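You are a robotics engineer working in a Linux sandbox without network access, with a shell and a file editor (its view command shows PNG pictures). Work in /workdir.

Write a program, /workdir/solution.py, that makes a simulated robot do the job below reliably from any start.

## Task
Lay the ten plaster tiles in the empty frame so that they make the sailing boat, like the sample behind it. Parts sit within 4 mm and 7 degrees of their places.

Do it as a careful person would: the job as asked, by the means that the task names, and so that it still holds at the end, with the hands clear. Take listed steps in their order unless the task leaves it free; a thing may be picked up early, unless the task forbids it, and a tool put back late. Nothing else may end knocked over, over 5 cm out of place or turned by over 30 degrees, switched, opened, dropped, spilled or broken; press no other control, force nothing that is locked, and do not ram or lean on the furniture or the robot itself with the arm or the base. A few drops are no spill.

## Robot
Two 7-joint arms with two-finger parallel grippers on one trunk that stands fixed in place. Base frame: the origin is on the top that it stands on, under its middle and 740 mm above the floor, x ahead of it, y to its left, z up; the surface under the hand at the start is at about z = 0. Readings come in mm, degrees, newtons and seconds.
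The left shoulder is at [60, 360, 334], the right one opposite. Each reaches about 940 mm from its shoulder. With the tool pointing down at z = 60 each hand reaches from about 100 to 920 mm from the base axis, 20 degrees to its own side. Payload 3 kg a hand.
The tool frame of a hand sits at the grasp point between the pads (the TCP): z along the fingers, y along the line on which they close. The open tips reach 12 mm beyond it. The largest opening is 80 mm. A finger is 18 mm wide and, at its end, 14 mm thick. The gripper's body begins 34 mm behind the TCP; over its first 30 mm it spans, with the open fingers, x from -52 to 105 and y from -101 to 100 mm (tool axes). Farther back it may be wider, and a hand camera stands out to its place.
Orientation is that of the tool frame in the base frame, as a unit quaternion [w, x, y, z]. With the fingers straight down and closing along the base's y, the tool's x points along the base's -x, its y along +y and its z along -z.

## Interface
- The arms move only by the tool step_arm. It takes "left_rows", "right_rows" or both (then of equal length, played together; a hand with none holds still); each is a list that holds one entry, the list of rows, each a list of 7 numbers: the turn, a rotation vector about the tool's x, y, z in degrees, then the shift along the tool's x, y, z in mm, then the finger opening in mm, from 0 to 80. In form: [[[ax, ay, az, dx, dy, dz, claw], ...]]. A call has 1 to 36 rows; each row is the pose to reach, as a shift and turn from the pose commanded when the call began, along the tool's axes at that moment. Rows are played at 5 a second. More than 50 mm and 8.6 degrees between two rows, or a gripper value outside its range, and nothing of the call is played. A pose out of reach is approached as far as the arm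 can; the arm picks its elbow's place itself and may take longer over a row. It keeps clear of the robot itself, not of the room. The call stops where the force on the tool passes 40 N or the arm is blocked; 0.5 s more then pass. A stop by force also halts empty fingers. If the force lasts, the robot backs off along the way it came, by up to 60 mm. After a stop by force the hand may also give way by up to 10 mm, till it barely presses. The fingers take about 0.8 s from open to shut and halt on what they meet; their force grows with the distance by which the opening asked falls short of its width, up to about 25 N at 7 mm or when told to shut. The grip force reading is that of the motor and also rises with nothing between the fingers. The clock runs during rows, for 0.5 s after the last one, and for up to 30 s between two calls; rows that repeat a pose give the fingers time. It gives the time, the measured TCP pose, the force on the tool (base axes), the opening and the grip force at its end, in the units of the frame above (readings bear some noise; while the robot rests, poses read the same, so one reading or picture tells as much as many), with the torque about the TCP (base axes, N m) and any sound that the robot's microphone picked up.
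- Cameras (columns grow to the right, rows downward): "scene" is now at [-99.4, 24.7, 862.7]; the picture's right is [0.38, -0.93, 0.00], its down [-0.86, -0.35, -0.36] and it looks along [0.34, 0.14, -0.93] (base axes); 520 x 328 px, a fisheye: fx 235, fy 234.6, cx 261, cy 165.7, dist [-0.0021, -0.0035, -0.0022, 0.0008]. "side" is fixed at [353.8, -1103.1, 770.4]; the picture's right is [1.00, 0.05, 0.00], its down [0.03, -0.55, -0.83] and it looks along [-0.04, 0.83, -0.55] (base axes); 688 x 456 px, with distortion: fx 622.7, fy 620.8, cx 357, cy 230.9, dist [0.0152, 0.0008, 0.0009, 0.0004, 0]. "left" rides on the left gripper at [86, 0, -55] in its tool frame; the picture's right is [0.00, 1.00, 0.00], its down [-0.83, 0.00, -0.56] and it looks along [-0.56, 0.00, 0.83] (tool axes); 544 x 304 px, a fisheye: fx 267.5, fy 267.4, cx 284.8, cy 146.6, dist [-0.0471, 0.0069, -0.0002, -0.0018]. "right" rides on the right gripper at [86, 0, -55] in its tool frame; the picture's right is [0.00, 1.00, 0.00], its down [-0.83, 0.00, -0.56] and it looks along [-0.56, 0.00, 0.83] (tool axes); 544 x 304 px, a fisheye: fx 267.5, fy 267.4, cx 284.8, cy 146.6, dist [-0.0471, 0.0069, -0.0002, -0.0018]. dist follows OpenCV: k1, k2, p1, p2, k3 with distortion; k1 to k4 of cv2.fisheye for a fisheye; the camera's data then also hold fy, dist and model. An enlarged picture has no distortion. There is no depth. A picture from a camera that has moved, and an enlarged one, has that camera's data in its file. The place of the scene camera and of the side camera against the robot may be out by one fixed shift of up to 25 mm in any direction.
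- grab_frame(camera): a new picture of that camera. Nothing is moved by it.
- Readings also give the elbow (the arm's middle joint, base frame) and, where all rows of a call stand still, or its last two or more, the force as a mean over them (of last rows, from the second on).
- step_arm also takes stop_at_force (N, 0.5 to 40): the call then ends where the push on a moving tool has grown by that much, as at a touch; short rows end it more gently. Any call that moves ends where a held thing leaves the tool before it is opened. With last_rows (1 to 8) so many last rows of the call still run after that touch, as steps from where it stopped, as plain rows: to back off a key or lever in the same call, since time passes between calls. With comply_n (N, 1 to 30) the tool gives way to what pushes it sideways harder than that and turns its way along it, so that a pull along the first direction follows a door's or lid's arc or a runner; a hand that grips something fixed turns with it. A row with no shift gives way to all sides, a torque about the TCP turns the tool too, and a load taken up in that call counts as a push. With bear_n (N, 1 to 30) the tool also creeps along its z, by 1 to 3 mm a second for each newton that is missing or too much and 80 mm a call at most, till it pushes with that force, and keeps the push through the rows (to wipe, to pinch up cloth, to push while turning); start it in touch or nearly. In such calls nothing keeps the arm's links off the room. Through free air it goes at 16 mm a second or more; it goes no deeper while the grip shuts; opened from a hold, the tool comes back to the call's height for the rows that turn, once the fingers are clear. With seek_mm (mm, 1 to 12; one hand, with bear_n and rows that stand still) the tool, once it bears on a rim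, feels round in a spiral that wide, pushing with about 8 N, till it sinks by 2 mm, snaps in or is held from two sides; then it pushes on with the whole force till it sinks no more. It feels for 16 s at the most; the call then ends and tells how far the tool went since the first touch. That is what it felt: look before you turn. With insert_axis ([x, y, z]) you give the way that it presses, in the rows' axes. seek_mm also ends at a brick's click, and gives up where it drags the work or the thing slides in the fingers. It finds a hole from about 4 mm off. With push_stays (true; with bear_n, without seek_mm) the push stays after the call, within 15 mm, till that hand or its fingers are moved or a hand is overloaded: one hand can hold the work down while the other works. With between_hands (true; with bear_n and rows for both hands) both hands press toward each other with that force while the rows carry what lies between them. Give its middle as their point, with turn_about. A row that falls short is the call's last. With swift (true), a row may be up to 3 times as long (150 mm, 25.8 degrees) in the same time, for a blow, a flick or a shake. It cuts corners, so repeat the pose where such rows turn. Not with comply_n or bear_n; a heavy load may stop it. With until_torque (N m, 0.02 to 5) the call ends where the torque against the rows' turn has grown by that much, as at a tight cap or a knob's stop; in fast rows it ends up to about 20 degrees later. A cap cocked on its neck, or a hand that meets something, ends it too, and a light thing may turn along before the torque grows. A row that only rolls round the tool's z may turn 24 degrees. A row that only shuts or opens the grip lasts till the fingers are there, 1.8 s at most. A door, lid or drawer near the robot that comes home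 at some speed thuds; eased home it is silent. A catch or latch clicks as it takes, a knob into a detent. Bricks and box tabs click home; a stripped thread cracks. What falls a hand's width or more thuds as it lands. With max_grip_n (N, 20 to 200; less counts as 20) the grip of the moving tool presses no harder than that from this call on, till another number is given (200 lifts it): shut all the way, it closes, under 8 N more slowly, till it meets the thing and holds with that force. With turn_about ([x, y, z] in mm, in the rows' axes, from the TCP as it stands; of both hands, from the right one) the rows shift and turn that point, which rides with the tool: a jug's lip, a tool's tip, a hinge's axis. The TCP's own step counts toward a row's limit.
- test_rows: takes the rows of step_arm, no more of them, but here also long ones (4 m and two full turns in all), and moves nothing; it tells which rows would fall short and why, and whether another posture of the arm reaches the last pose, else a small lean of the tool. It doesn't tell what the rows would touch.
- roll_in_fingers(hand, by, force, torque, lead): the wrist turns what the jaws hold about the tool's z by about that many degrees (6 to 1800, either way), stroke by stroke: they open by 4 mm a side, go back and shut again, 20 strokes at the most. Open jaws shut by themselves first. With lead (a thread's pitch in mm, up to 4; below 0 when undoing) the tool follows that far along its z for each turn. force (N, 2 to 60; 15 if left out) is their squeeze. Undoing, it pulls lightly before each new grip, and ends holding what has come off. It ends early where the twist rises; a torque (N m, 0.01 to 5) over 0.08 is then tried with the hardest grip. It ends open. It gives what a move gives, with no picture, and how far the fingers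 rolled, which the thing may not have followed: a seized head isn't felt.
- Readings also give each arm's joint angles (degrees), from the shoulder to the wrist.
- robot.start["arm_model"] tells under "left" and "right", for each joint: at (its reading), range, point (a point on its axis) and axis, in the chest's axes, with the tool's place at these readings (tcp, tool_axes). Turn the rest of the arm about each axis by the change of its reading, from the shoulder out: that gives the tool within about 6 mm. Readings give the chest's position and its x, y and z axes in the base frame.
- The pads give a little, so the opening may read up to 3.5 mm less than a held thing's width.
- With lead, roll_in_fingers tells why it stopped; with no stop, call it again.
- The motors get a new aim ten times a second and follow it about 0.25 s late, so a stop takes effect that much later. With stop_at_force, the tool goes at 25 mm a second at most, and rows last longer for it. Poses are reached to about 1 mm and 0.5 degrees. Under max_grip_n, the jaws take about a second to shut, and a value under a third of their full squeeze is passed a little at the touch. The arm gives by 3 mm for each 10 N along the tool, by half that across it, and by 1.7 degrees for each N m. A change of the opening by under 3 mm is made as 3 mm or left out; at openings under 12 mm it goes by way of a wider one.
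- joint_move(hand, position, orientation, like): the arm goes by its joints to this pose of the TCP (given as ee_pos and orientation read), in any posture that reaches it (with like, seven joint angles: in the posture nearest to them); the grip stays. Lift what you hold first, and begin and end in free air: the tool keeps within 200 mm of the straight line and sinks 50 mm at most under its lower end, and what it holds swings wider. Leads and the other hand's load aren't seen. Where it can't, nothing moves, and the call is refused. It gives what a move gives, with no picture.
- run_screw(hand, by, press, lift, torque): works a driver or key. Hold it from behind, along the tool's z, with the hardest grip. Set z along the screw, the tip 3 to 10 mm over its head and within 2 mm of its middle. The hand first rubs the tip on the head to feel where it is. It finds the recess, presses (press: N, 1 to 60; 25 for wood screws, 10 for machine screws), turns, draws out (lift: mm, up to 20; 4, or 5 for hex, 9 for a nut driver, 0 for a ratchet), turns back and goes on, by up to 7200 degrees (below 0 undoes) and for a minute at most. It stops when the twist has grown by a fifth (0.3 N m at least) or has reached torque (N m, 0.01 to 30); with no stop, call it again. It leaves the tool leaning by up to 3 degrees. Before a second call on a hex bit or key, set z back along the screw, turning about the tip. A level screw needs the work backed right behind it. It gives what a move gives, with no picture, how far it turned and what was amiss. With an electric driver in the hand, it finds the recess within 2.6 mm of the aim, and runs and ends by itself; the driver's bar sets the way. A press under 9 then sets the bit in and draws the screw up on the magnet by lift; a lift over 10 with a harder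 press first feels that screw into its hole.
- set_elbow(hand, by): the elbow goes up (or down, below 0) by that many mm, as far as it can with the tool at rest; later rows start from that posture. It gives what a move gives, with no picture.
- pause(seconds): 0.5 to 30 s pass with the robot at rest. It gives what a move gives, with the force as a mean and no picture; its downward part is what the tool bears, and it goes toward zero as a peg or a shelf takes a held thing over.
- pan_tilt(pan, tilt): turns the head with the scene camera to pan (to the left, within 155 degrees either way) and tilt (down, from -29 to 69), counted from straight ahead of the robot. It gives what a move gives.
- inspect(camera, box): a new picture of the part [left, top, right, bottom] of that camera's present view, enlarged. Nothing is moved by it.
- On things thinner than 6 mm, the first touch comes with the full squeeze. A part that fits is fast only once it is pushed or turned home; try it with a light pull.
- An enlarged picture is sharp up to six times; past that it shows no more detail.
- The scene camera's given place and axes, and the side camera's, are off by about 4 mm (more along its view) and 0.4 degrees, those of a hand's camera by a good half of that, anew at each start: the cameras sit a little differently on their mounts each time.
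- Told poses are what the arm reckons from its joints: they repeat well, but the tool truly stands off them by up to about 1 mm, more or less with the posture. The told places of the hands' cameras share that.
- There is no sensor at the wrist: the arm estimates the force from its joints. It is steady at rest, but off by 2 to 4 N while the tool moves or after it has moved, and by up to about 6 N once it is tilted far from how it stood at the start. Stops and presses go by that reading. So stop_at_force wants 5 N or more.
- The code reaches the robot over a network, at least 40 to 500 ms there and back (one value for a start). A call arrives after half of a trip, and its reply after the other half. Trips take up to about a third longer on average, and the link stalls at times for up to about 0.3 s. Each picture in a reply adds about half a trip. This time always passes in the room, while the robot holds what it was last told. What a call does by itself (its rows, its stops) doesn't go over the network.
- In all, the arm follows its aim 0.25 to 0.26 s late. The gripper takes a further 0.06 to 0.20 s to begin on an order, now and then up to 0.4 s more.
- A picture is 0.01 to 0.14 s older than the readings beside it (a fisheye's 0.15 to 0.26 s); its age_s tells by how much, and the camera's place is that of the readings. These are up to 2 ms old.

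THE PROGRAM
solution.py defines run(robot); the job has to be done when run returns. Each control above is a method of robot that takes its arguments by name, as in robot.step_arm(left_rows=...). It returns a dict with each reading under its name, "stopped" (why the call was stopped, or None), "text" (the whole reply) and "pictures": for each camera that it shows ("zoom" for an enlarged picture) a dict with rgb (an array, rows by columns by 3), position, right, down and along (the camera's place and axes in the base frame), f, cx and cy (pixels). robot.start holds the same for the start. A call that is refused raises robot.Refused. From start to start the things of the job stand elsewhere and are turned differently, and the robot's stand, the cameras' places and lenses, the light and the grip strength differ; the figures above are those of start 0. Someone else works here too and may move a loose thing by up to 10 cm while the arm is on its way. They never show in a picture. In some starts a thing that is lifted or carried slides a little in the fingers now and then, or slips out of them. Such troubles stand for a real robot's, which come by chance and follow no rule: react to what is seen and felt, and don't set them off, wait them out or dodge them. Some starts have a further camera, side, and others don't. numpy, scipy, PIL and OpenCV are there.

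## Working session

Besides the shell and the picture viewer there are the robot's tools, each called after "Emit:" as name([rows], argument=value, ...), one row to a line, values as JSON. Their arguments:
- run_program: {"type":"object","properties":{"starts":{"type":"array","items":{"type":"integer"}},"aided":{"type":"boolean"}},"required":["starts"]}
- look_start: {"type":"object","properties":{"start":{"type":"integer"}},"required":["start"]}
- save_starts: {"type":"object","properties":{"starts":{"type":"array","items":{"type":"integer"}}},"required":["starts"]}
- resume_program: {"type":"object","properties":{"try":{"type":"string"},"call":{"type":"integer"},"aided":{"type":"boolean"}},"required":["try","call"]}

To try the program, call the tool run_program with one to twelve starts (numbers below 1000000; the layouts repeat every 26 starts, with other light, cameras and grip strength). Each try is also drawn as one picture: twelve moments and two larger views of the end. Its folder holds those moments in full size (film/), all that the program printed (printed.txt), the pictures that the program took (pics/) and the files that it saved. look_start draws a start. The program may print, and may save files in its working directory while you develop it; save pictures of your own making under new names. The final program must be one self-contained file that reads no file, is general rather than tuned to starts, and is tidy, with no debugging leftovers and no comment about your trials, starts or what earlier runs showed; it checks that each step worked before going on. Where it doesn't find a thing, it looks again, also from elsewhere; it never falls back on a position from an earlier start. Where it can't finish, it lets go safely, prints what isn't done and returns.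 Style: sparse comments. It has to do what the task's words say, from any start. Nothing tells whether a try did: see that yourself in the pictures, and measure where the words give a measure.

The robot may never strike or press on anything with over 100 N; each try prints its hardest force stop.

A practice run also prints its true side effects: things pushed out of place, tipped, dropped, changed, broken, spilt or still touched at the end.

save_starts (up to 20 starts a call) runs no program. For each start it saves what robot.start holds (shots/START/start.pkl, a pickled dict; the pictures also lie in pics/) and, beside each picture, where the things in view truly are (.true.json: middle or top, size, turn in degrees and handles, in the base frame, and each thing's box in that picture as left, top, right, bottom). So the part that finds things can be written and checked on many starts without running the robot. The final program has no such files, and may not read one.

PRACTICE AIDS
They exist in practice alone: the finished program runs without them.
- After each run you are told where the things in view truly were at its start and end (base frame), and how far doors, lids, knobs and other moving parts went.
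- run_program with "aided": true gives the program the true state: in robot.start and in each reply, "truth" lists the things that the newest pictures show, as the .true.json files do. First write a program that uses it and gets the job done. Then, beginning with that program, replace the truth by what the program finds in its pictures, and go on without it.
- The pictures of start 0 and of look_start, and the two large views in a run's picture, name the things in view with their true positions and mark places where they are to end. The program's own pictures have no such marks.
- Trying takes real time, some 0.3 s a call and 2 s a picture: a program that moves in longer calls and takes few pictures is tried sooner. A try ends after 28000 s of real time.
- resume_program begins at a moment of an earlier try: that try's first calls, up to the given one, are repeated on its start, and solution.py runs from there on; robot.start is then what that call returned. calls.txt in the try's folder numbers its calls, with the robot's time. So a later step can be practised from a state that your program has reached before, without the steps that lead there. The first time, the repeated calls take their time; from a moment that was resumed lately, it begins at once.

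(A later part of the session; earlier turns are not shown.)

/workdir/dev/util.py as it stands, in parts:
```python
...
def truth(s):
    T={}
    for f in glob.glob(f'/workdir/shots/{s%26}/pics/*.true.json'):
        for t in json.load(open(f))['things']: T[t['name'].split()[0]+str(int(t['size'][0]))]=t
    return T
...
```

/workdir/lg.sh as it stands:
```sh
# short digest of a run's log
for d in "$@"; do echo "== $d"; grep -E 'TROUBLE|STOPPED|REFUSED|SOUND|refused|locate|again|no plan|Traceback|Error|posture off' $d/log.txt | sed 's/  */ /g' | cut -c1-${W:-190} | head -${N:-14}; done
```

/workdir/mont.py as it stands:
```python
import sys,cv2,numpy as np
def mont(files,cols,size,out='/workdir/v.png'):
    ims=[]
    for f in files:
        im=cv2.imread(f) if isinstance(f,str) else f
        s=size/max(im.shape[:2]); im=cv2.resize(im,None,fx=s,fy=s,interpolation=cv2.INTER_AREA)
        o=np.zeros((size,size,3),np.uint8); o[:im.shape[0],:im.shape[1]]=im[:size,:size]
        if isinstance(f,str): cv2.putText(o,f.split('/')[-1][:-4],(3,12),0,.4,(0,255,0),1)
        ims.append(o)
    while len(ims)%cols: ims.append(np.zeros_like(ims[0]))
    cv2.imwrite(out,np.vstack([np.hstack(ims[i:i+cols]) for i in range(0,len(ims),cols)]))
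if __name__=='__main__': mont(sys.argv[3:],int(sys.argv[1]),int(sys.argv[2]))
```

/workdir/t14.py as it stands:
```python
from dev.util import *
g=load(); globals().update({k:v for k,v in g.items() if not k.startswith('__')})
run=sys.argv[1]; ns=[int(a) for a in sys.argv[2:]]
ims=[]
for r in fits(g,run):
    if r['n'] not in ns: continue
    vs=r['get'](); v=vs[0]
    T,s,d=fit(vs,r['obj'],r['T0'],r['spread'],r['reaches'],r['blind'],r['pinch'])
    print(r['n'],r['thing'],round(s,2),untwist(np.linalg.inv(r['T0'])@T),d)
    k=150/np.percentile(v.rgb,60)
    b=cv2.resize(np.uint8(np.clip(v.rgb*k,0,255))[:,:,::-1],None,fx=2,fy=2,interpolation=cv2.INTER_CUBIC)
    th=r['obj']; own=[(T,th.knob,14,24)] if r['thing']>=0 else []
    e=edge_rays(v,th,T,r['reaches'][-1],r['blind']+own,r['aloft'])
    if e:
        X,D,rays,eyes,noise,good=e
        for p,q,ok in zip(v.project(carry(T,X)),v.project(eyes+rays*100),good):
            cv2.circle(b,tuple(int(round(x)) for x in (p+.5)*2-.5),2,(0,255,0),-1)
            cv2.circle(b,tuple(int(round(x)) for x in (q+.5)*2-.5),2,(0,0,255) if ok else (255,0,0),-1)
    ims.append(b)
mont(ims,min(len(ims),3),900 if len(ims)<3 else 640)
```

Emit:
run_program(starts=[1,2,3,4,5,13])

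```text
start 1: the program ran to its end; ended at 493 s after 364 calls; force stops 0; side effects: none; picture: runs/019_start1/film.png
truly, at the start (base frame, mm): plaque frame middle [297.0, 67.0, 12.0], turned -100.0 degrees; sea tile middle [344.0, 409.0, 12.0], turned -84.0 degrees; sea tile middle [467.0, -140.0, 12.0], turned 92.0 degrees; wave tile middle [423.0, -232.0, 12.0], turned 142.0 degrees; wave tile middle [223.0, 402.0, 12.0], turned -27.0 degrees; hull tile middle [191.0, -132.0, 12.0], turned 116.0 degrees; sail tile middle [357.0, -108.0, 12.0], turned 47.0 degrees; sail tile middle [347.0, 290.0, 12.0], turned -145.0 degrees; sky tile middle [192.0, -247.0, 12.0], turned 54.0 degrees; sky tile middle [484.0, 365.0, 12.0], turned -102.0 degrees; sky tile middle [197.0, 234.0, 12.0], turned 178.0 degrees; sample plaque middle [548.0, 168.0, 93.0], turned -62.0 degrees; paint box middle [690.0, 500.0, 8.0], turned -86.0 degrees; art brush middle [703.0, -375.0, 125.0], turned 5.0 degrees; art brush middle [710.0, -386.0, 126.0], turned 8.0 degrees; art brush middle [705.0, -403.0, 126.0], turned -41.0 degrees
truly, at the end (base frame, mm): plaque frame middle [297.0, 67.0, 12.0], turned -100.0 degrees; sea tile middle [255.0, 117.0, 26.0], turned -100.0 degrees; sea tile middle [244.0, 41.0, 26.0], turned -99.0 degrees; wave tile middle [284.0, 132.0, 26.0], turned -100.0 degrees; wave tile middle [268.0, 11.0, 26.0], turned -100.0 degrees; hull tile middle [276.0, 72.0, 26.0], turned -99.0 degrees; sail tile middle [326.0, 85.0, 26.0], turned -100.0 degrees; sail tile middle [318.0, 30.0, 26.0], turned -100.0 degrees; sky tile middle [316.0, 120.0, 26.0], turned -100.0 degrees; sky tile middle [348.0, 99.0, 26.0], turned -100.0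 degrees; sky tile middle [318.0, 15.0, 26.0], turned -100.0 degrees
All ten tiles are laid.

start 2: the program ran to its end; ended at 560 s after 385 calls; force stops 0; side effects: none; picture: runs/019_start2/film.png
truly, at the start (base frame, mm): plaque frame middle [250.0, -32.0, 12.0], turned -15.0 degrees; sea tile middle [333.0, 288.0, 12.0], turned 70.0 degrees; sea tile middle [483.0, -264.0, 12.0], turned 122.0 degrees; wave tile middle [336.0, -346.0, 12.0], turned 149.0 degrees; wave tile middle [216.0, 278.0, 12.0], turned -105.0 degrees; hull tile middle [148.0, -229.0, 12.0], turned 106.0 degrees; sail tile middle [378.0, -218.0, 12.0], turned -2.0 degrees; sail tile middle [506.0, 94.0, 12.0], turned -144.0 degrees; sky tile middle [231.0, -258.0, 12.0], turned -55.0 degrees; sky tile middle [524.0, 297.0, 12.0], turned -116.0 degrees; sky tile middle [169.0, 141.0, 12.0], turned 0.0 degrees; art brush middle [703.0, -475.0, 125.0], turned 5.0 degrees; art brush middle [695.0, -508.0, 126.0], turned -72.0 degrees; art brush middle [710.0, -485.0, 126.0], turned 8.0 degrees; art brush middle [705.0, -502.0, 126.0], turned -41.0 degrees; sample plaque middle [551.0, -85.0, 93.0], turned -101.0 degrees
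truly, at the end (base frame, mm): plaque frame middle [250.0, -32.0, 12.0], turned -15.0 degrees; sea tile middle [198.0, -70.0, 26.0], turned -15.0 degrees; sea tile middle [273.0, -87.0, 26.0], turned -15.0 degrees; wave tile middle [185.0, -41.0, 26.0], turned -15.0 degrees; wave tile middle [305.0, -67.0, 26.0], turned -15.0 degrees; hull tile middle [247.0, -54.0, 26.0], turned -15.0 degrees; sail tile middle [234.0, -3.0, 26.0], turned -15.0 degrees; sail tile middle [287.0, -17.0, 26.0], turned -15.0 degrees; sky tile middle [198.0, -10.0, 26.0], turned -15.0 degrees; sky tile middle [223.0, 22.0, 26.0], turned -14.0 degrees; sky tile middle [304.0, -16.0, 26.0], turned -15.0 degrees
Trying again: a tile does not sit right.
Trying again: the fingers met something.
All ten tiles are laid.

start 3: the program ran to its end; ended at 500 s after 307 calls; force stops 0; side effects: none; picture: runs/019_start3/film.png
truly, at the start (base frame, mm): plaque frame middle [277.0, -44.0, 12.0], turned -100.0 degrees; sea tile middle [398.0, 349.0, 12.0], turned 96.0 degrees; sea tile middle [445.0, -254.0, 12.0], turned -111.0 degrees; wave tile middle [468.0, -358.0, 12.0], turned 131.0 degrees; wave tile middle [130.0, 250.0, 12.0], turned -120.0 degrees; hull tile middle [114.0, -211.0, 12.0], turned 118.0 degrees; sail tile middle [357.0, -215.0, 12.0], turned 84.0 degrees; sail tile middle [368.0, 130.0, 12.0], turned -159.0 degrees; sky tile middle [210.0, -290.0, 12.0], turned -58.0 degrees; sky tile middle [514.0, 258.0, 12.0], turned -71.0 degrees; sky tile middle [266.0, 167.0, 12.0], turned -9.0 degrees; sample plaque middle [562.0, -19.0, 93.0], turned -82.0 degrees; art brush middle [703.0, -475.0, 125.0], turned 5.0 degrees; art brush middle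 [710.0, -486.0, 126.0], turned 8.0 degrees; art brush middle [695.0, -509.0, 126.0], turned -72.0 degrees; art brush middle [705.0, -503.0, 126.0], turned -41.0 degrees
truly, at the end (base frame, mm): plaque frame middle [277.0, -44.0, 12.0], turned -100.0 degrees; sea tile middle [235.0, 6.0, 26.0], turned -100.0 degrees; sea tile middle [224.0, -70.0, 26.0], turned -100.0 degrees; wave tile middle [262.0, 22.0, 26.0], turned -99.0 degrees; wave tile middle [247.0, -101.0, 26.0], turned -100.0 degrees; hull tile middle [115.0, -210.0, 12.0], turned 89.0 degrees; sail tile middle [306.0, -27.0, 26.0], turned -100.0 degrees; sail tile middle [297.0, -81.0, 26.0], turned -100.0 degrees; sky tile middle [295.0, 9.0, 26.0], turned -100.0 degrees; sky tile middle [328.0, -12.0, 26.0], turned -100.0 degrees; sky tile middle [297.0, -96.0, 26.0], turned -100.0 degrees
Trying again: the fingers did not close on the relief.
Trying again: the hull tile is not where it was.
Trying again: no tile can be taken.
Trying again: no tile can be taken.
Trying again: no tile can be taken.
Not laid: hull tile.

start 4: the program ran to its end; ended at 496 s after 309 calls; force stops 0; side effects: none; picture: runs/019_start4/film.png
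truly, at the start (base frame, mm): plaque frame middle [301.0, 76.0, 12.0], turned -76.0 degrees; sea tile middle [182.0, 309.0, 12.0], turned 60.0 degrees; sea tile middle [390.0, -135.0, 12.0], turned -81.0 degrees; wave tile middle [275.0, -258.0, 12.0], turned 166.0 degrees; wave tile middle [374.0, 318.0, 12.0], turned -149.0 degrees; hull tile middle [134.0, -116.0, 12.0], turned 47.0 degrees; sail tile middle [311.0, -130.0, 12.0], turned 79.0 degrees; sail tile middle [468.0, 197.0, 12.0], turned -151.0 degrees; sky tile middle [175.0, -267.0, 12.0], turned 152.0 degrees; sky tile middle [459.0, 441.0, 12.0], turned -167.0 degrees; sky tile middle [288.0, 260.0, 12.0], turned 3.0 degrees; art brush middle [703.0, -375.0, 125.0], turned 5.0 degrees; art brush middle [710.0, -385.0, 126.0], turned 8.0 degrees; art brush middle [705.0, -402.0, 126.0], turned -41.0 degrees; art brush middle [695.0, -408.0, 126.0], turned -72.0 degrees; sample plaque middle [546.0, 4.0, 93.0], turned -97.0 degrees
truly, at the end (base frame, mm): plaque frame middle [301.0, 77.0, 12.0], turned -76.0 degrees; sea tile middle [243.0, 105.0, 26.0], turned -76.0 degrees; sea tile middle [263.0, 30.0, 26.0], turned -76.0 degrees; wave tile middle [263.0, 131.0, 26.0], turned -76.0 degrees; wave tile middle [295.0, 12.0, 26.0], turned -76.0 degrees; hull tile middle [279.0, 70.0, 26.0], turned -76.0 degrees; sail tile middle [318.0, 104.0, 26.0], turned -76.0 degrees; sail tile middle [334.0, 51.0, 26.0], turned -76.0 degrees; sky tile middle [166.0, -276.0, 12.0], turned -145.0 degrees; sky tile middle [335.0, 127.0, 26.0], turned -75.0 degrees; sky tile middle [341.0, 38.0, 26.0], turned -76.0 degrees
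Trying again: there is no free way.
Trying again: the arm does not get there.
Trying again: the fingers did not close on the relief.
Trying again: no tile can be taken.
Trying again: no tile can be taken.
Not laid: small-cloud sky tile.

start 5: the program ran to its end; ended at 490 s after 322 calls; force stops 0; side effects: none; picture: runs/019_start5/film.png
truly, at the start (base frame, mm): plaque frame middle [272.0, -29.0, 12.0], turned 17.0 degrees; sea tile middle [308.0, 335.0, 12.0], turned 112.0 degrees; sea tile middle [442.0, -196.0, 12.0], turned -70.0 degrees; wave tile middle [300.0, -379.0, 12.0], turned 140.0 degrees; wave tile middle [158.0, 278.0, 12.0], turned -92.0 degrees; hull tile middle [152.0, -246.0, 12.0], turned 106.0 degrees; sail tile middle [298.0, -202.0, 12.0], turned 27.0 degrees; sail tile middle [408.0, 186.0, 12.0], turned -88.0 degrees; sky tile middle [223.0, -380.0, 12.0], turned 58.0 degrees; sky tile middle [409.0, 335.0, 12.0], turned -93.0 degrees; sky tile middle [188.0, 177.0, 12.0], turned 27.0 degrees; sample plaque middle [555.0, 114.0, 93.0], turned -71.0 degrees; art brush middle [703.0, -475.0, 125.0], turned 5.0 degrees; art brush middle [695.0, -508.0, 126.0], turned -72.0 degrees; art brush middle [710.0, -485.0, 126.0], turned 8.0 degrees; art brush middle [705.0, -502.0, 126.0], turned -41.0 degrees
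truly, at the end (base frame, mm): plaque frame middle [272.0, -30.0, 12.0], turned 17.0 degrees; sea tile middle [247.0, -89.0, 26.0], turned 16.0 degrees; sea tile middle [320.0, -65.0, 26.0], turned 18.0 degrees; wave tile middle [220.0, -71.0, 26.0], turned 17.0 degrees; wave tile middle [158.0, 278.0, 12.0], turned -92.0 degrees; hull tile middle [278.0, -51.0, 26.0], turned 17.0 degrees; sail tile middle [244.0, -13.0, 26.0], turned 17.0 degrees; sail tile middle [295.0, 5.0, 26.0], turned 18.0 degrees; sky tile middle [215.0, -36.0, 26.0], turned 18.0 degrees; sky tile middle [220.0, 2.0, 26.0], turned 18.0 degrees; sky tile middle [309.0, 12.0, 26.0], turned 17.0 degrees
Trying again: the left camera gives no steady view of the frame.
Trying again: no tile can be taken.
Trying again: no tile can be taken.
Trying again: no tile can be taken.
Trying again: no tile can be taken.
Not laid: star wave tile.

start 13: the program ran to its end; ended at 1736 s after 3206 calls; force stops 0; side effects: bt sky a is still touched; picture: runs/019_start13/film.png
truly, at the start (base frame, mm): plaque frame middle [276.0, 108.0, 12.0], turned -80.0 degrees; sea tile middle [325.0, 443.0, 12.0], turned 86.0 degrees; sea tile middle [503.0, -58.0, 12.0], turned -81.0 degrees; wave tile middle [489.0, -169.0, 12.0], turned 93.0 degrees; wave tile middle [255.0, 449.0, 12.0], turned -91.0 degrees; hull tile middle [222.0, -171.0, 12.0], turned 78.0 degrees; sail tile middle [330.0, -143.0, 12.0], turned 24.0 degrees; sail tile middle [448.0, 338.0, 12.0], turned 151.0 degrees; sky tile middle [241.0, -315.0, 12.0], turned 8.0 degrees; sky tile middle [413.0, 483.0, 12.0], turned 52.0 degrees; sky tile middle [227.0, 311.0, 12.0], turned -54.0 degrees; sample plaque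 middle [572.0, 158.0, 93.0], turned -118.0 degrees; art brush middle [703.0, -375.0, 125.0], turned 5.0 degrees; art brush middle [710.0, -385.0, 126.0], turned 8.0 degrees; art brush middle [705.0, -402.0, 126.0], turned -41.0 degrees; art brush middle [695.0, -408.0, 126.0], turned -72.0 degrees
truly, at the end (base frame, mm): plaque frame middle [275.0, 108.0, 12.0], turned -80.0 degrees; sea tile middle [219.0, 139.0, 26.0], turned -80.0 degrees; sea tile middle [235.0, 63.0, 26.0], turned -80.0 degrees; wave tile middle [239.0, 164.0, 26.0], turned -80.0 degrees; wave tile middle [255.0, 449.0, 12.0], turned -91.0 degrees; hull tile middle [222.0, -171.0, 12.0], turned 78.0 degrees; sail tile middle [330.0, -143.0, 12.0], turned 24.0 degrees; sail tile middle [448.0, 338.0, 12.0], turned 151.0 degrees; sky tile middle [274.0, 158.0, 74.0], turned -80.0 degrees; sky tile middle [413.0, 483.0, 12.0], turned 52.0 degrees; sky tile middle [227.0, 311.0, 12.0], turned -54.0 degrees; sample plaque middle [572.0, 158.0, 93.0], turned -118.0 degrees
Trying again: the tile does not go in.
Trying again: the tile does not go in.
Trying again: the tile does not go in.
64, in max
    return _wrapreduction(a, np.maximum, 'max', axis, None, out,
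                          keepdims=keepdims, initial=initial, where=where)
RecursionError: maximum recursion depth exceeded
```

```bash
cd /workdir && python - <<'E'
from dev.util import *
print([(s,truth(s)['plaque202']['yaw'],truth(s).get('sample202',{}).get('yaw')) for s in range(26)])
E
N=12 sh lg.sh runs/019_start{1,2,3,4,5,13}
```

```text
[(0, -104.0, -86.0), (1, -100.0, -62.0), (2, -15.0, -101.0), (3, -100.0, -82.0), (4, -76.0, -97.0), (5, 17.0, -71.0), (6, -143.0, -102.0), (7, 172.0, -95.0), (8, -16.0, -105.0), (9, -76.0, -88.0), (10, 180.0, -100.0), (11, -169.0, -98.0), (12, -4.0, None), (13, -80.0, -118.0), (14, 168.0, None), (15, 54.0, -68.0), (16, -153.0, -100.0), (17, 100.0, -71.0), (18, -74.0, -73.0), (19, 158.0, -121.0), (20, -103.0, -65.0), (21, -82.0, -73.0), (22, -12.0, -119.0), (23, 3.0, -74.0), (24, -88.0, -64.0), (25, -92.0, -119.0)]
== runs/019_start1
[159 p47 231s] STOPPED step_arm stopped in row 10 (left hand): the force on the tool changed by as much as was asked; the commanded pose now l
[309 p95 420s] locate star wave tile 0.18 [np.float64(0.21), np.float64(0.12), np.float64(0.11), np.float64(0.18)] [284.93 154.26 4.63 -34.33 33.27 102.83] 41.26
== runs/019_start2
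[150 p50 217s] STOPPED step_arm stopped in row 8 (left hand): the force on the tool changed by as much as was asked; the commanded pose now li
[331 p108 471s] TROUBLE a tile does not sit right
[343 p111 494s] locate large-cloud sky tile 0.65 [np.float64(0.47), np.float64(0.44), np.float64(0.33), np.float64(0.33)] [212.11 27.4 20.7 1.19 6.94 -14.42] 7.02
[349 p112 507s] STOPPED step_arm stopped in row 4 (left hand): the force on the tool changed by as much as was asked; the commanded pose now li
[349 p112 507s] TROUBLE the fingers met something
== runs/019_start3
[193 p58 317s] REFUSED joint_move it found no way there; nothing moved
[193 p58 317s] refused leg right [ -6.4 21.1 57.5 151.5 -46.8 24. -53.2] [-39.96 15.58 79.01 166.04 -54.96 18.65 -60. ] [259.1 -7.7 78.7 146.76 -0.44] [ 245.57 -103.59 78.62 152.15 -0.12]
[195 p58 319s] REFUSED joint_move it found no way there; nothing moved
[195 p58 319s] refused leg right [-22.9 18. 68.1 158.8 -50.2 21.2 -57. ] [-39.96 15.58 79.01 166.04 -54.96 18.65 -60. ] [257.6 -54.8 82.1 149.4 -0.48] [ 245.57 -103.59 78.62 152.15 -0.12]
[250 p75 410s] TROUBLE the fingers did not close on the relief
[256 p77 418s] TROUBLE the hull tile is not where it was
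[260 p78 424s] locate hull tile 0.88 [np.float64(0.87), np.float64(0.9), np.float64(0.55), np.float64(0.56)] [ 113.94 -211.8 -2.22 -3.1 -1.37 89.6 ] 3.05
[305 p94 492s] no plan hull tile
[305 p94 492s] TROUBLE no tile can be taken
[305 p94 492s] no plan hull tile
[305 p94 492s] TROUBLE no tile can be taken
[305 p94 492s] no plan hull tile
== runs/019_start4
[55 p15 100s] TROUBLE there is no free way
[131 p39 215s] REFUSED joint_move it found no way there; nothing moved
[131 p39 215s] refused leg left [ 87.3 21. -11.9 135.6 27.6 20.5 -69.3] [ 71.16 34.56 7.78 112.92 8.37 23.85 -48. ] [ 206.1 -136.9 81.5 -119.99 -7.4 ] [ 178.67 -271.8 80.21 -117.83 -12. ]
[133 p39 216s] REFUSED joint_move it found no way there; nothing moved
[133 p39 216s] refused leg left [ 77.1 27.7 -0.2 124.2 15.2 22.3 -56.8] [ 71.16 34.56 7.78 112.92 8.37 23.85 -48. ] [ 192. -206.3 77.9 -119.96 -8.49] [ 178.67 -271.8 80.21 -117.83 -12. ]
[134 p39 218s] TROUBLE the arm does not get there
[141 p40 230s] TROUBLE the fingers did not close on the relief
[147 p42 238s] no plan small-cloud sky tile
[171 p50 274s] no plan small-cloud sky tile
[200 p60 319s] no plan small-cloud sky tile
[223 p68 353s] no plan small-cloud sky tile
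[258 p78 413s] no plan small-cloud sky tile
== runs/019_start5
[23 p9 36s] TROUBLE the left camera gives no steady view of the frame
[171 p56 261s] STOPPED step_arm stopped in row 6 (left hand): the force on the tool changed by as much as was asked; the commanded pose now li
[202 p66 306s] no plan star wave tile
[224 p74 334s] no plan star wave tile
[243 p77 370s] no plan star wave tile
[266 p85 400s] no plan star wave tile
[291 p93 438s] no plan star wave tile
[320 p103 480s] no plan star wave tile
[320 p103 480s] TROUBLE no tile can be taken
[320 p103 480s] no plan star wave tile
[320 p103 480s] TROUBLE no tile can be taken
[320 p103 480s] no plan star wave tile
== runs/019_start13
[135 p41 191s] REFUSED joint_move it found no way there; nothing moved
[135 p41 191s] refused leg left [ 14.8 33.3 49.5 131.1 -45.8 35.3 -108.2] [ -64.48 25.92 85.2 168.37 -71.4 27.64 -170. ] [ 252.8 -115.4 79.5 152.59 -0.5 ] [276.72 168.94 78.64 100.53 -0.31]
[137 p41 193s] REFUSED joint_move it found no way there; nothing moved
[137 p41 193s] refused leg left [ -24.5 28.9 67. 149.9 -57.9 30.8 -139.4] [ -64.48 25.92 85.2 168.37 -71.4 27.64 -170. ] [304.9 33.3 84.8 127.17 0.46] [276.72 168.94 78.64 100.53 -0.31]
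[139 p41 194s] REFUSED joint_move it found no way there; nothing moved
[139 p41 194s] refused leg left [ -44.5 27.4 76.2 159.1 -64.5 29.4 -154.8] [ -64.48 25.92 85.2 168.37 -71.4 27.64 -170. ] [300.3 105.5 83.1 113.92 0.32] [276.72 168.94 78.64 100.53 -0.31]
[160 p51 210s] TROUBLE the tile does not go in
[182 p54 240s] REFUSED joint_move it found no way there; nothing moved
[182 p54 240s] refused leg left [ 14.4 33.6 49.5 131.3 -46.7 34.8 -108.3] [ -64.86 26.66 85.05 168.42 -72.37 28.14 -170. ] [ 253.4 -114.9 78.4 151.98 -0.31] [276.5 169.96 78.43 100.16 -0.18]
[184 p54 242s] REFUSED joint_move it found no way there; nothing moved
[184 p54 242s] refused leg left [ -25. 29.9 67. 149.9 -59.4 31.2 -139.1] [ -64.86 26.66 85.05 168.42 -72.37 28.14 -170. ] [304.7 35.4 82.3 126.66 0.36] [276.5 169.96 78.43 100.16 -0.18]
[186 p54 244s] REFUSED joint_move it found no way there; nothing moved
```

```bash
cd /workdir && ls runs/019_start2/pics/*.png | head -16 | xargs -n1 basename | tr '\n' ' '; python mont.py 3 600 $(ls runs/019_start2/pics/*_zoom.png | sed -n 4,9p)
```

```text
000_left.png 000_right.png 000_scene.png 000_side.png 001_left.png 002_right.png 010_scene.png 011_zoom.png 012_zoom.png 013_zoom.png 018_zoom.png 023_zoom.png 027_zoom.png 035_zoom.png 040_zoom.png 044_zoom.png 
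```

View /workdir/v.png

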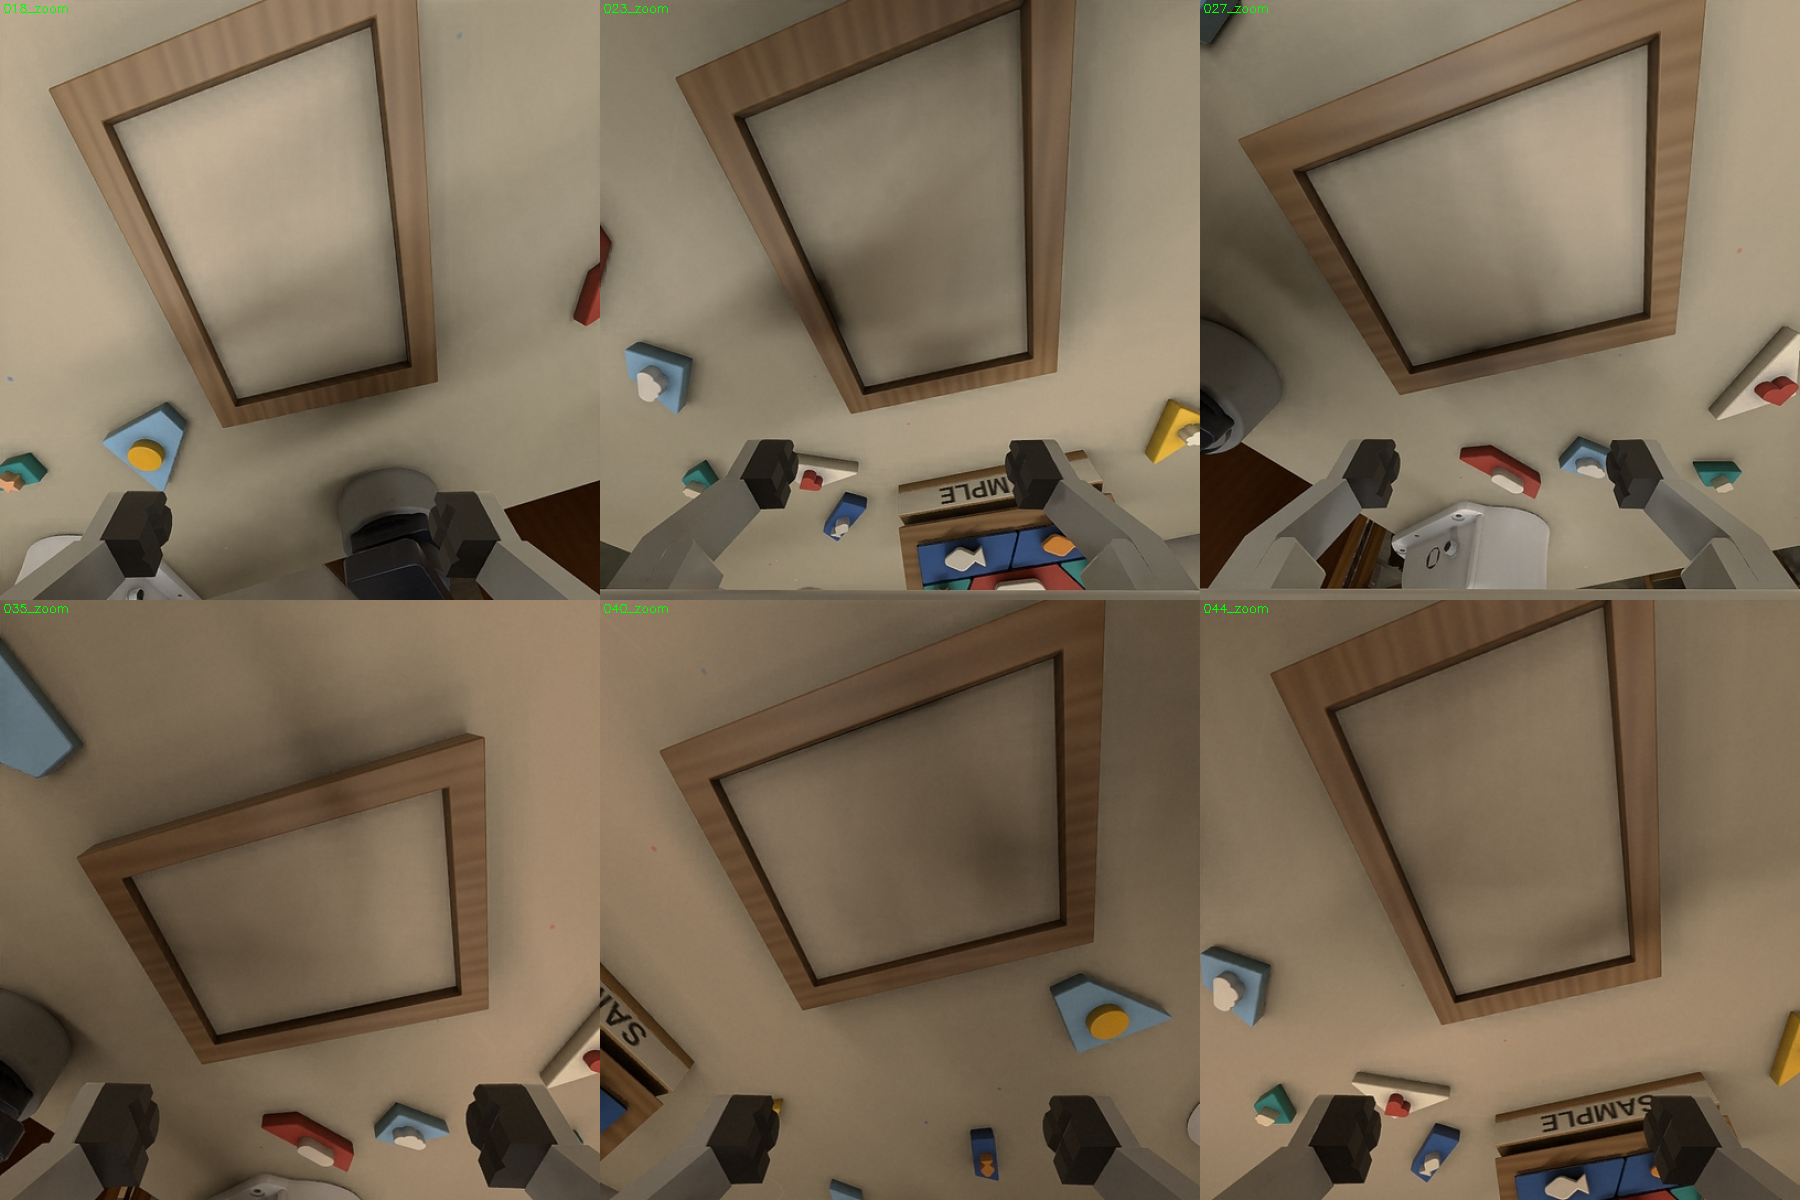

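Emit:
look_start(start=17)

```text
time: 0.0
left_ee_pos: [539.1, 306.0, 253.8]
left_orientation: [0.0, 0.0, 1.0, 0.0]
left_contact_force: [0.0, 0.0, 0.0]
left_wrist_torque: [0.0, 0.0, 0.0]
left_finger_gap: 80.0
left_grip_force: 0.1
left_joint angles: [3.9, -5.2, 2.5, 137.2, 0.3, 48.0, 6.2]
left_elbow: [112.9, 353.1, 656.0]
right_ee_pos: [551.7, -95.3, 277.8]
right_orientation: [0.0, -0.001, 1.0, 0.0]
right_contact_force: [0.0, 0.0, 0.0]
right_wrist_torque: [0.0, 0.0, 0.0]
right_finger_gap: 80.0
right_grip_force: 0.0
right_joint angles: [23.8, 5.1, 4.6, 120.6, -0.5, 54.3, 28.6]
right_elbow: [157.9, -310.1, 642.0]
chest position: [0.0, -0.3, 334.1]
chest axes: [[1.0, 0.0, 0.0], [0.0, 1.0, 0.0], [0.0, 0.0, 1.0]]
head pan, tilt: [15.7, 67.6]
pictures: runs/020_start17/pics/000_scene.png, runs/020_start17/pics/000_right.png, runs/020_start17/pics/000_left.png, runs/020_start17/pics/000_side.png
```

```bash
cd /workdir && c(){ sed 's/  */ /g' | cut -c1-175; }; grep -B5 -A1 'did not close' runs/019_start3/log.txt | c; echo; grep -v check runs/019_start4/log.txt | grep -B4 -A1 -E 'TROUBLE (there|the fing)' | c; echo; grep -E '^\[(3[0-9][0-9]) ' runs/019_start2/log.txt | grep -E 'large-cloud|TROUBLE|STOP' | c; grep -A9 'plan large-cloud' runs/019_start2/log.txt | head -12| c; grep calibrated runs/019_start5/log.txt | c; grep -B3 -A3 'locate star' runs/019_start1/log.txt | c
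```

```text
[241 p74 389s] check star wave ti 1.0 0.76 [ 0.11 -0.57 0.02 0. -0. -0.05] [-0.69 0.03] [0.91 0.43]
[241 p74 389s] check sun sky tile 0.97 0.28 [-0.08 0.94 0.22 0.19 0.06 -0.27] [-0.88 0.14] [0.45 0.44]
[241 p74 389s] plan hull tile left 152 -12.0 [ 59.09 28.6 21.84 128.53 -30.84 14.81 16. ] [ 225. -210. 0.]
[247 p75 403s] look hull tile 0.41 [-1.59 -0.85 0.1 -0. 0.01 -0.27]
[250 p75 410s] grip 14.2 25.45 [-0.01 -0.18 -0.6 -0.1 0.15 -0.01] [0.8, -1.8, 1.4]
[250 p75 410s] TROUBLE the fingers did not close on the relief
[252 p75 413s] plan hull tile left 165 -12.0 [ 60.78 28.45 20.29 127.72 -36.24 16.18 34. ] [ 225. -210. 0.]

[45 p13 83s] grip 30.4 31.7 [-0.2 0.05 0.11 -0.17 -0.03 -0.19] [0.2, 1.0, 1.0]
[46 p14 83s] gripped 0.92 [-2.04 0.22 -0.11 0.04 0.01 -0.3 ] [0.7 0.51 0.25 0.29 0.3 1.22]
[50 p15 90s] held 0.73 [ 0.05 0.1 -0.39 0.14 -0.25 -0.22] [0.37 0.41 0.27 0.37 1.48 1.14] [0.73 0.26 0.4 0.27]
[55 p15 100s] plan orange-fish sea tile right 180 0.0 [ 56.91 66.11 3.53 51. -3.62 62.98 -180. ] [241.87 107.26 14. ]
[55 p15 100s] TROUBLE there is no free way
[55 p15 100s] plan orange-fish sea tile right 90 0.0 [ 56.91 66.18 3.54 50.86 -3.63 63.04 -90. ] [241.87 107.26 14. ]
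--
[134 p39 218s] TROUBLE the arm does not get there
[134 p39 218s] plan small-cloud sky tile left 62 -22.0 [ 49.24 39.07 28.35 111.61 8.31 27.1 -82. ] [ 190. -175. 0.]
[138 p40 224s] look small-cloud sky tile 0.55 [ 0.1 -1.22 0.02 0. -0. -0.12]
[141 p40 230s] grip 15.0 28.41 [ 0.25 0.15 -0.11 0.17 0.1 -0.12] [-3.2, -0.2, -0.1]
[141 p40 230s] TROUBLE the fingers did not close on the relief
[143 p40 233s] plan small-cloud sky tile left 62 -12.0 [ 57.27 37.44 21.13 109.67 -2.43 31.07 -70. ] [ 190. -175. 0.]

[316 p102 446s] check large-cloud 0.29 0.11 [-0.8 1.07 0.02 -0. -0.02 0.56] [0. 0.27] [1.98 0.53]
[322 p104 458s] check large-cloud 0.44 0.18 [-1.31 0.05 -0.01 0.01 -0.05 0.87] [-0.51 -0.75] [0.73 0.51]
[327 p106 466s] check large-cloud 0.49 0.44 [-3.31 0.42 0.04 0.01 -0.06 0.62] [-2.51 -0.38] [0.31 0.16]
[331 p108 471s] check large-cloud 0.39 0.16 [-0.66 -0.62 -0.04 0.05 -0.02 0.7 ] [ 0.14 -1.42] [0.5 0.39]
[331 p108 471s] TROUBLE a tile does not sit right
[343 p111 494s] locate large-cloud sky tile 0.65 [np.float64(0.47), np.float64(0.44), np.float64(0.33), np.float64(0.33)] [212.11 27.4 20.7 1.19 6.94 -14.42] 7.02
[343 p111 494s] plan large-cloud sky tile left 180 0.0 [ 60.4 4.16 4.66 161.91 -1.4 13.95 -128. ] [218.95 24.77 13.87]
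[347 p112 503s] look large-cloud sky tile 0.44 [ 0.99 0.51 -0.13 -0.02 -0.3 -0.02]
[349 p112 507s] STOPPED step_arm stopped in row 4 (left hand): the force on the tool changed by as much as was asked; the commanded pose now li
[349 p112 507s] TROUBLE the fingers met something
[351 p112 510s] plan large-cloud sky tile right 180 0.0 [ 59.92 9.86 7.62 152.74 -4.33 17.52 -94. ] [218.95 24.77 13.87]
[357 p113 521s] look large-cloud sky tile 0.38 [ 0.68 0.97 -0.15 0.01 -0.11 -0.13]
[376 p120 541s] check large-cloud 1.0 0.15 [-0.5 -0.03 0.13 0.02 0.12 0.29] [-0.5 -0.03] [0.36 0.15]
[383 p122 554s] check large-cloud 1.0 0.71 [-0.14 -0. 0.22 0.04 0.29 0.4 ] [0.36 0.03] [0.52 0.15]
[133 p44 191s] plan large-cloud sky tile left 180 0.0 [ 27.32 17.83 -18.23 141.44 14.66 22.24 60. ] [218.7 24.79 13.67]
[136 p45 196s] look large-cloud sky tile 0.88 [ 4.33 -1.08 0.03 0. 0.01 0.35]
[139 p45 202s] grip 19.3 20.6 [ 0.32 0.04 -0.3 -0.1 -0.06 -0.06] [-0.8, -1.3, 0.4]
[140 p46 202s] gripped 0.99 [ 0.66 -0.64 -0.04 -0.04 -0.04 -0.11] [0.28 0.25 0.24 0.29 0.25 0.46]
[145 p47 211s] held 0.6 [ -0.38 -0.24 -10.85 -0.12 -3.35 1.44] [0.31 0.22 0.62 0.49 0.82 0.5 ] [0.5 0.47 0.53 0.6 ]
[146 p48 211s] frame 0.98 0.28 [-0.06 0.35 0.29 -0.08 0.01 0.08] [0.42 0.08 0.19 0.14 0.12 0.12]
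[146 p48 211s] seats [0. 0.] [-0.8 0.8] 1.13 0.33
[148 p49 214s] held 0.6 [ 0.65 0.95 -2.18 0.06 2.81 -0.58] [0.33 0.29 0.51 0.49 0.81 0.55] [0.51 0.49 0.6 0.56]
[149 p50 214s] frame 0.96 0.28 [ 0.26 -0.15 -0. -0. 0. -0.05] [0.43 0.08 0.2 0.14 0.13 0.15]
[150 p50 217s] STOPPED step_arm stopped in row 8 (left hand): the force on the tool changed by as much as was asked; the commanded pose now li
--
[343 p111 494s] plan large-cloud sky tile left 180 0.0 [ 60.4 4.16 4.66 161.91 -1.4 13.95 -128. ] [218.95 24.77 13.87]
[23 p9 36s] calibrated left [-0.57 -1.72 0.57 0.26 -0.04 -0.03 -2.91 2.66 -0.03] 3.83 3
[45 p16 74s] calibrated left [ 1.98 -2.51 0.35 0.11 -0.05 -0.05 1.21 2.55 0.02] 0.26 3
[58 p19 99s] calibrated right [ 1.18 -1.72 -3.99 -0.1 0.02 -0.2 -2.97 1.81 0.16] 0.27 3
[290 p88 395s] check flower sail 0.98 0.33 [ 1.95 1.58 0.11 -0.05 0.05 0.1 ] [ 1.12 -0.03] [0.44 0.38]
[290 p88 395s] check heart sail t 0.97 0.2 [ 0.62 -0.03 0.33 -0.14 -0.09 0.71] [ 0.62 -0.03] [0.33 0.39]
[298 p92 403s] scene frame 0.64
[309 p95 420s] locate star wave tile 0.18 [np.float64(0.21), np.float64(0.12), np.float64(0.11), np.float64(0.18)] [284.93 154.26 4.63 -34.33 33.27 102.83] 41.26
[315 p97 428s] found star wave tile 0.62 [226.19 398.63]
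[316 p97 430s] plan star wave tile right 180 -22.0 [ 55.93 62.51 27.6 66.7 -3.08 51.26 -82. ] [260. 280. 0.]
[321 p98 439s] look star wave tile 0.63 [-0.19 0.95 -0.16 0. -0. -0.26]
```

```bash
cd /workdir && c(){ sed 's/  */ /g' | cut -c1-175; }; grep -E '^\[(15[0-9]|16[0-9]) ' runs/019_start2/log.txt | grep -vE 'check (or|wh|sh|sm)' | c; python t14.py 019_start2 140 145 148
```

```text
[150 p50 217s] STOPPED step_arm stopped in row 8 (left hand): the force on the tool changed by as much as was asked; the commanded pose now li
[150 p50 217s] down 6.36 [ 0.93 -0.53 6.36 0.23 -0.25 -0.02] [-0.4, 1.0, 2.5]
[152 p51 219s] held 0.72 [ -0.71 -0.24 -10.07 -0. -0.5 0.29] [0.32 0.21 0.6 0.48 0.64 0.44] [0.47 0.6 0.65 0.72]
[153 p52 219s] frame 0.99 0.24 [-0.45 0.29 0.07 0. 0.01 -0. ] [0.54 0.08 0.21 0.13 0.13 0.14]
[154 p52 222s] down 1.39 [-0.55 -0.03 1.39 -0.26 0.08 -0.17] [-1.3, -0.9, 0.3]
[155 p52 223s] seated [ 0.33 0.09 0.4 -0.15 0.09 -0.17] [-2.1, -0.9, 0.9]
[160 p54 227s] frame 0.94 0.29 [ 0.5 -0.09 0.05 -0.05 -0.03 -0.12] [0.09 0.08 0.13 0.11 0.09 0.06]
[160 p54 227s] check large-cloud 0.67 0.11 [-1.48 0.55 0.01 0. -0. -0.23] [-0.68 -0.25] [0.39 0.17]
[160 p54 227s] plan star wave tile right 252 0.0 [ 50.4 43.14 28.56 100.84 -28.44 43.35 -54. ] [308.41 -68.56 14.1 ]
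[166 p55 239s] look star wave tile 0.5 [ 2.93 0.81 -0.01 0. 0. -0.62]
[169 p55 245s] grip 17.4 18.45 [-0. -0.28 0. -0.03 -0.11 -0.18] [-1.4, -0.5, 2.6]
140 6 0.99 [-0.67  0.65 -0.04  0.04  0.04 -0.11] [0.28 0.25 0.24 0.29 0.25 0.46]
145 6 0.5 [ 0.26 -0.75 -0.31  0.   -1.07 -0.9 ] [0.38 0.48 0.61 0.49 0.67 0.62]
145 6 0.47 [ 0.14 -0.64  2.52  0.   -0.91 -0.92] [0.38 0.49 0.62 0.49 0.68 0.63]
145 6 0.53 [-0.35  0.35 -4.73  0.09  1.85  0.64] [0.37 0.29 1.08 0.49 1.41 0.72]
145 6 0.6 [-0.82  0.27 -1.82  0.12  3.35  1.44] [0.31 0.22 0.62 0.49 0.82 0.5 ]
148 6 0.51 [ 0.16 -0.77 -0.45  0.02 -0.81 -0.82] [0.38 0.47 0.59 0.49 0.63 0.68]
148 6 0.49 [-0.53 -0.82  2.97  0.08  0.73 -0.51] [0.38 0.46 0.91 0.49 1.19 0.72]
148 6 0.6 [ 0.68 -0.97  3.83 -0.06 -2.81 -0.58] [0.33 0.29 0.51 0.49 0.81 0.55]
148 6 0.56 [-0.18  0.74 -4.29  0.16  1.29  1.07] [0.37 0.28 1.05 0.48 1.39 0.51]
```

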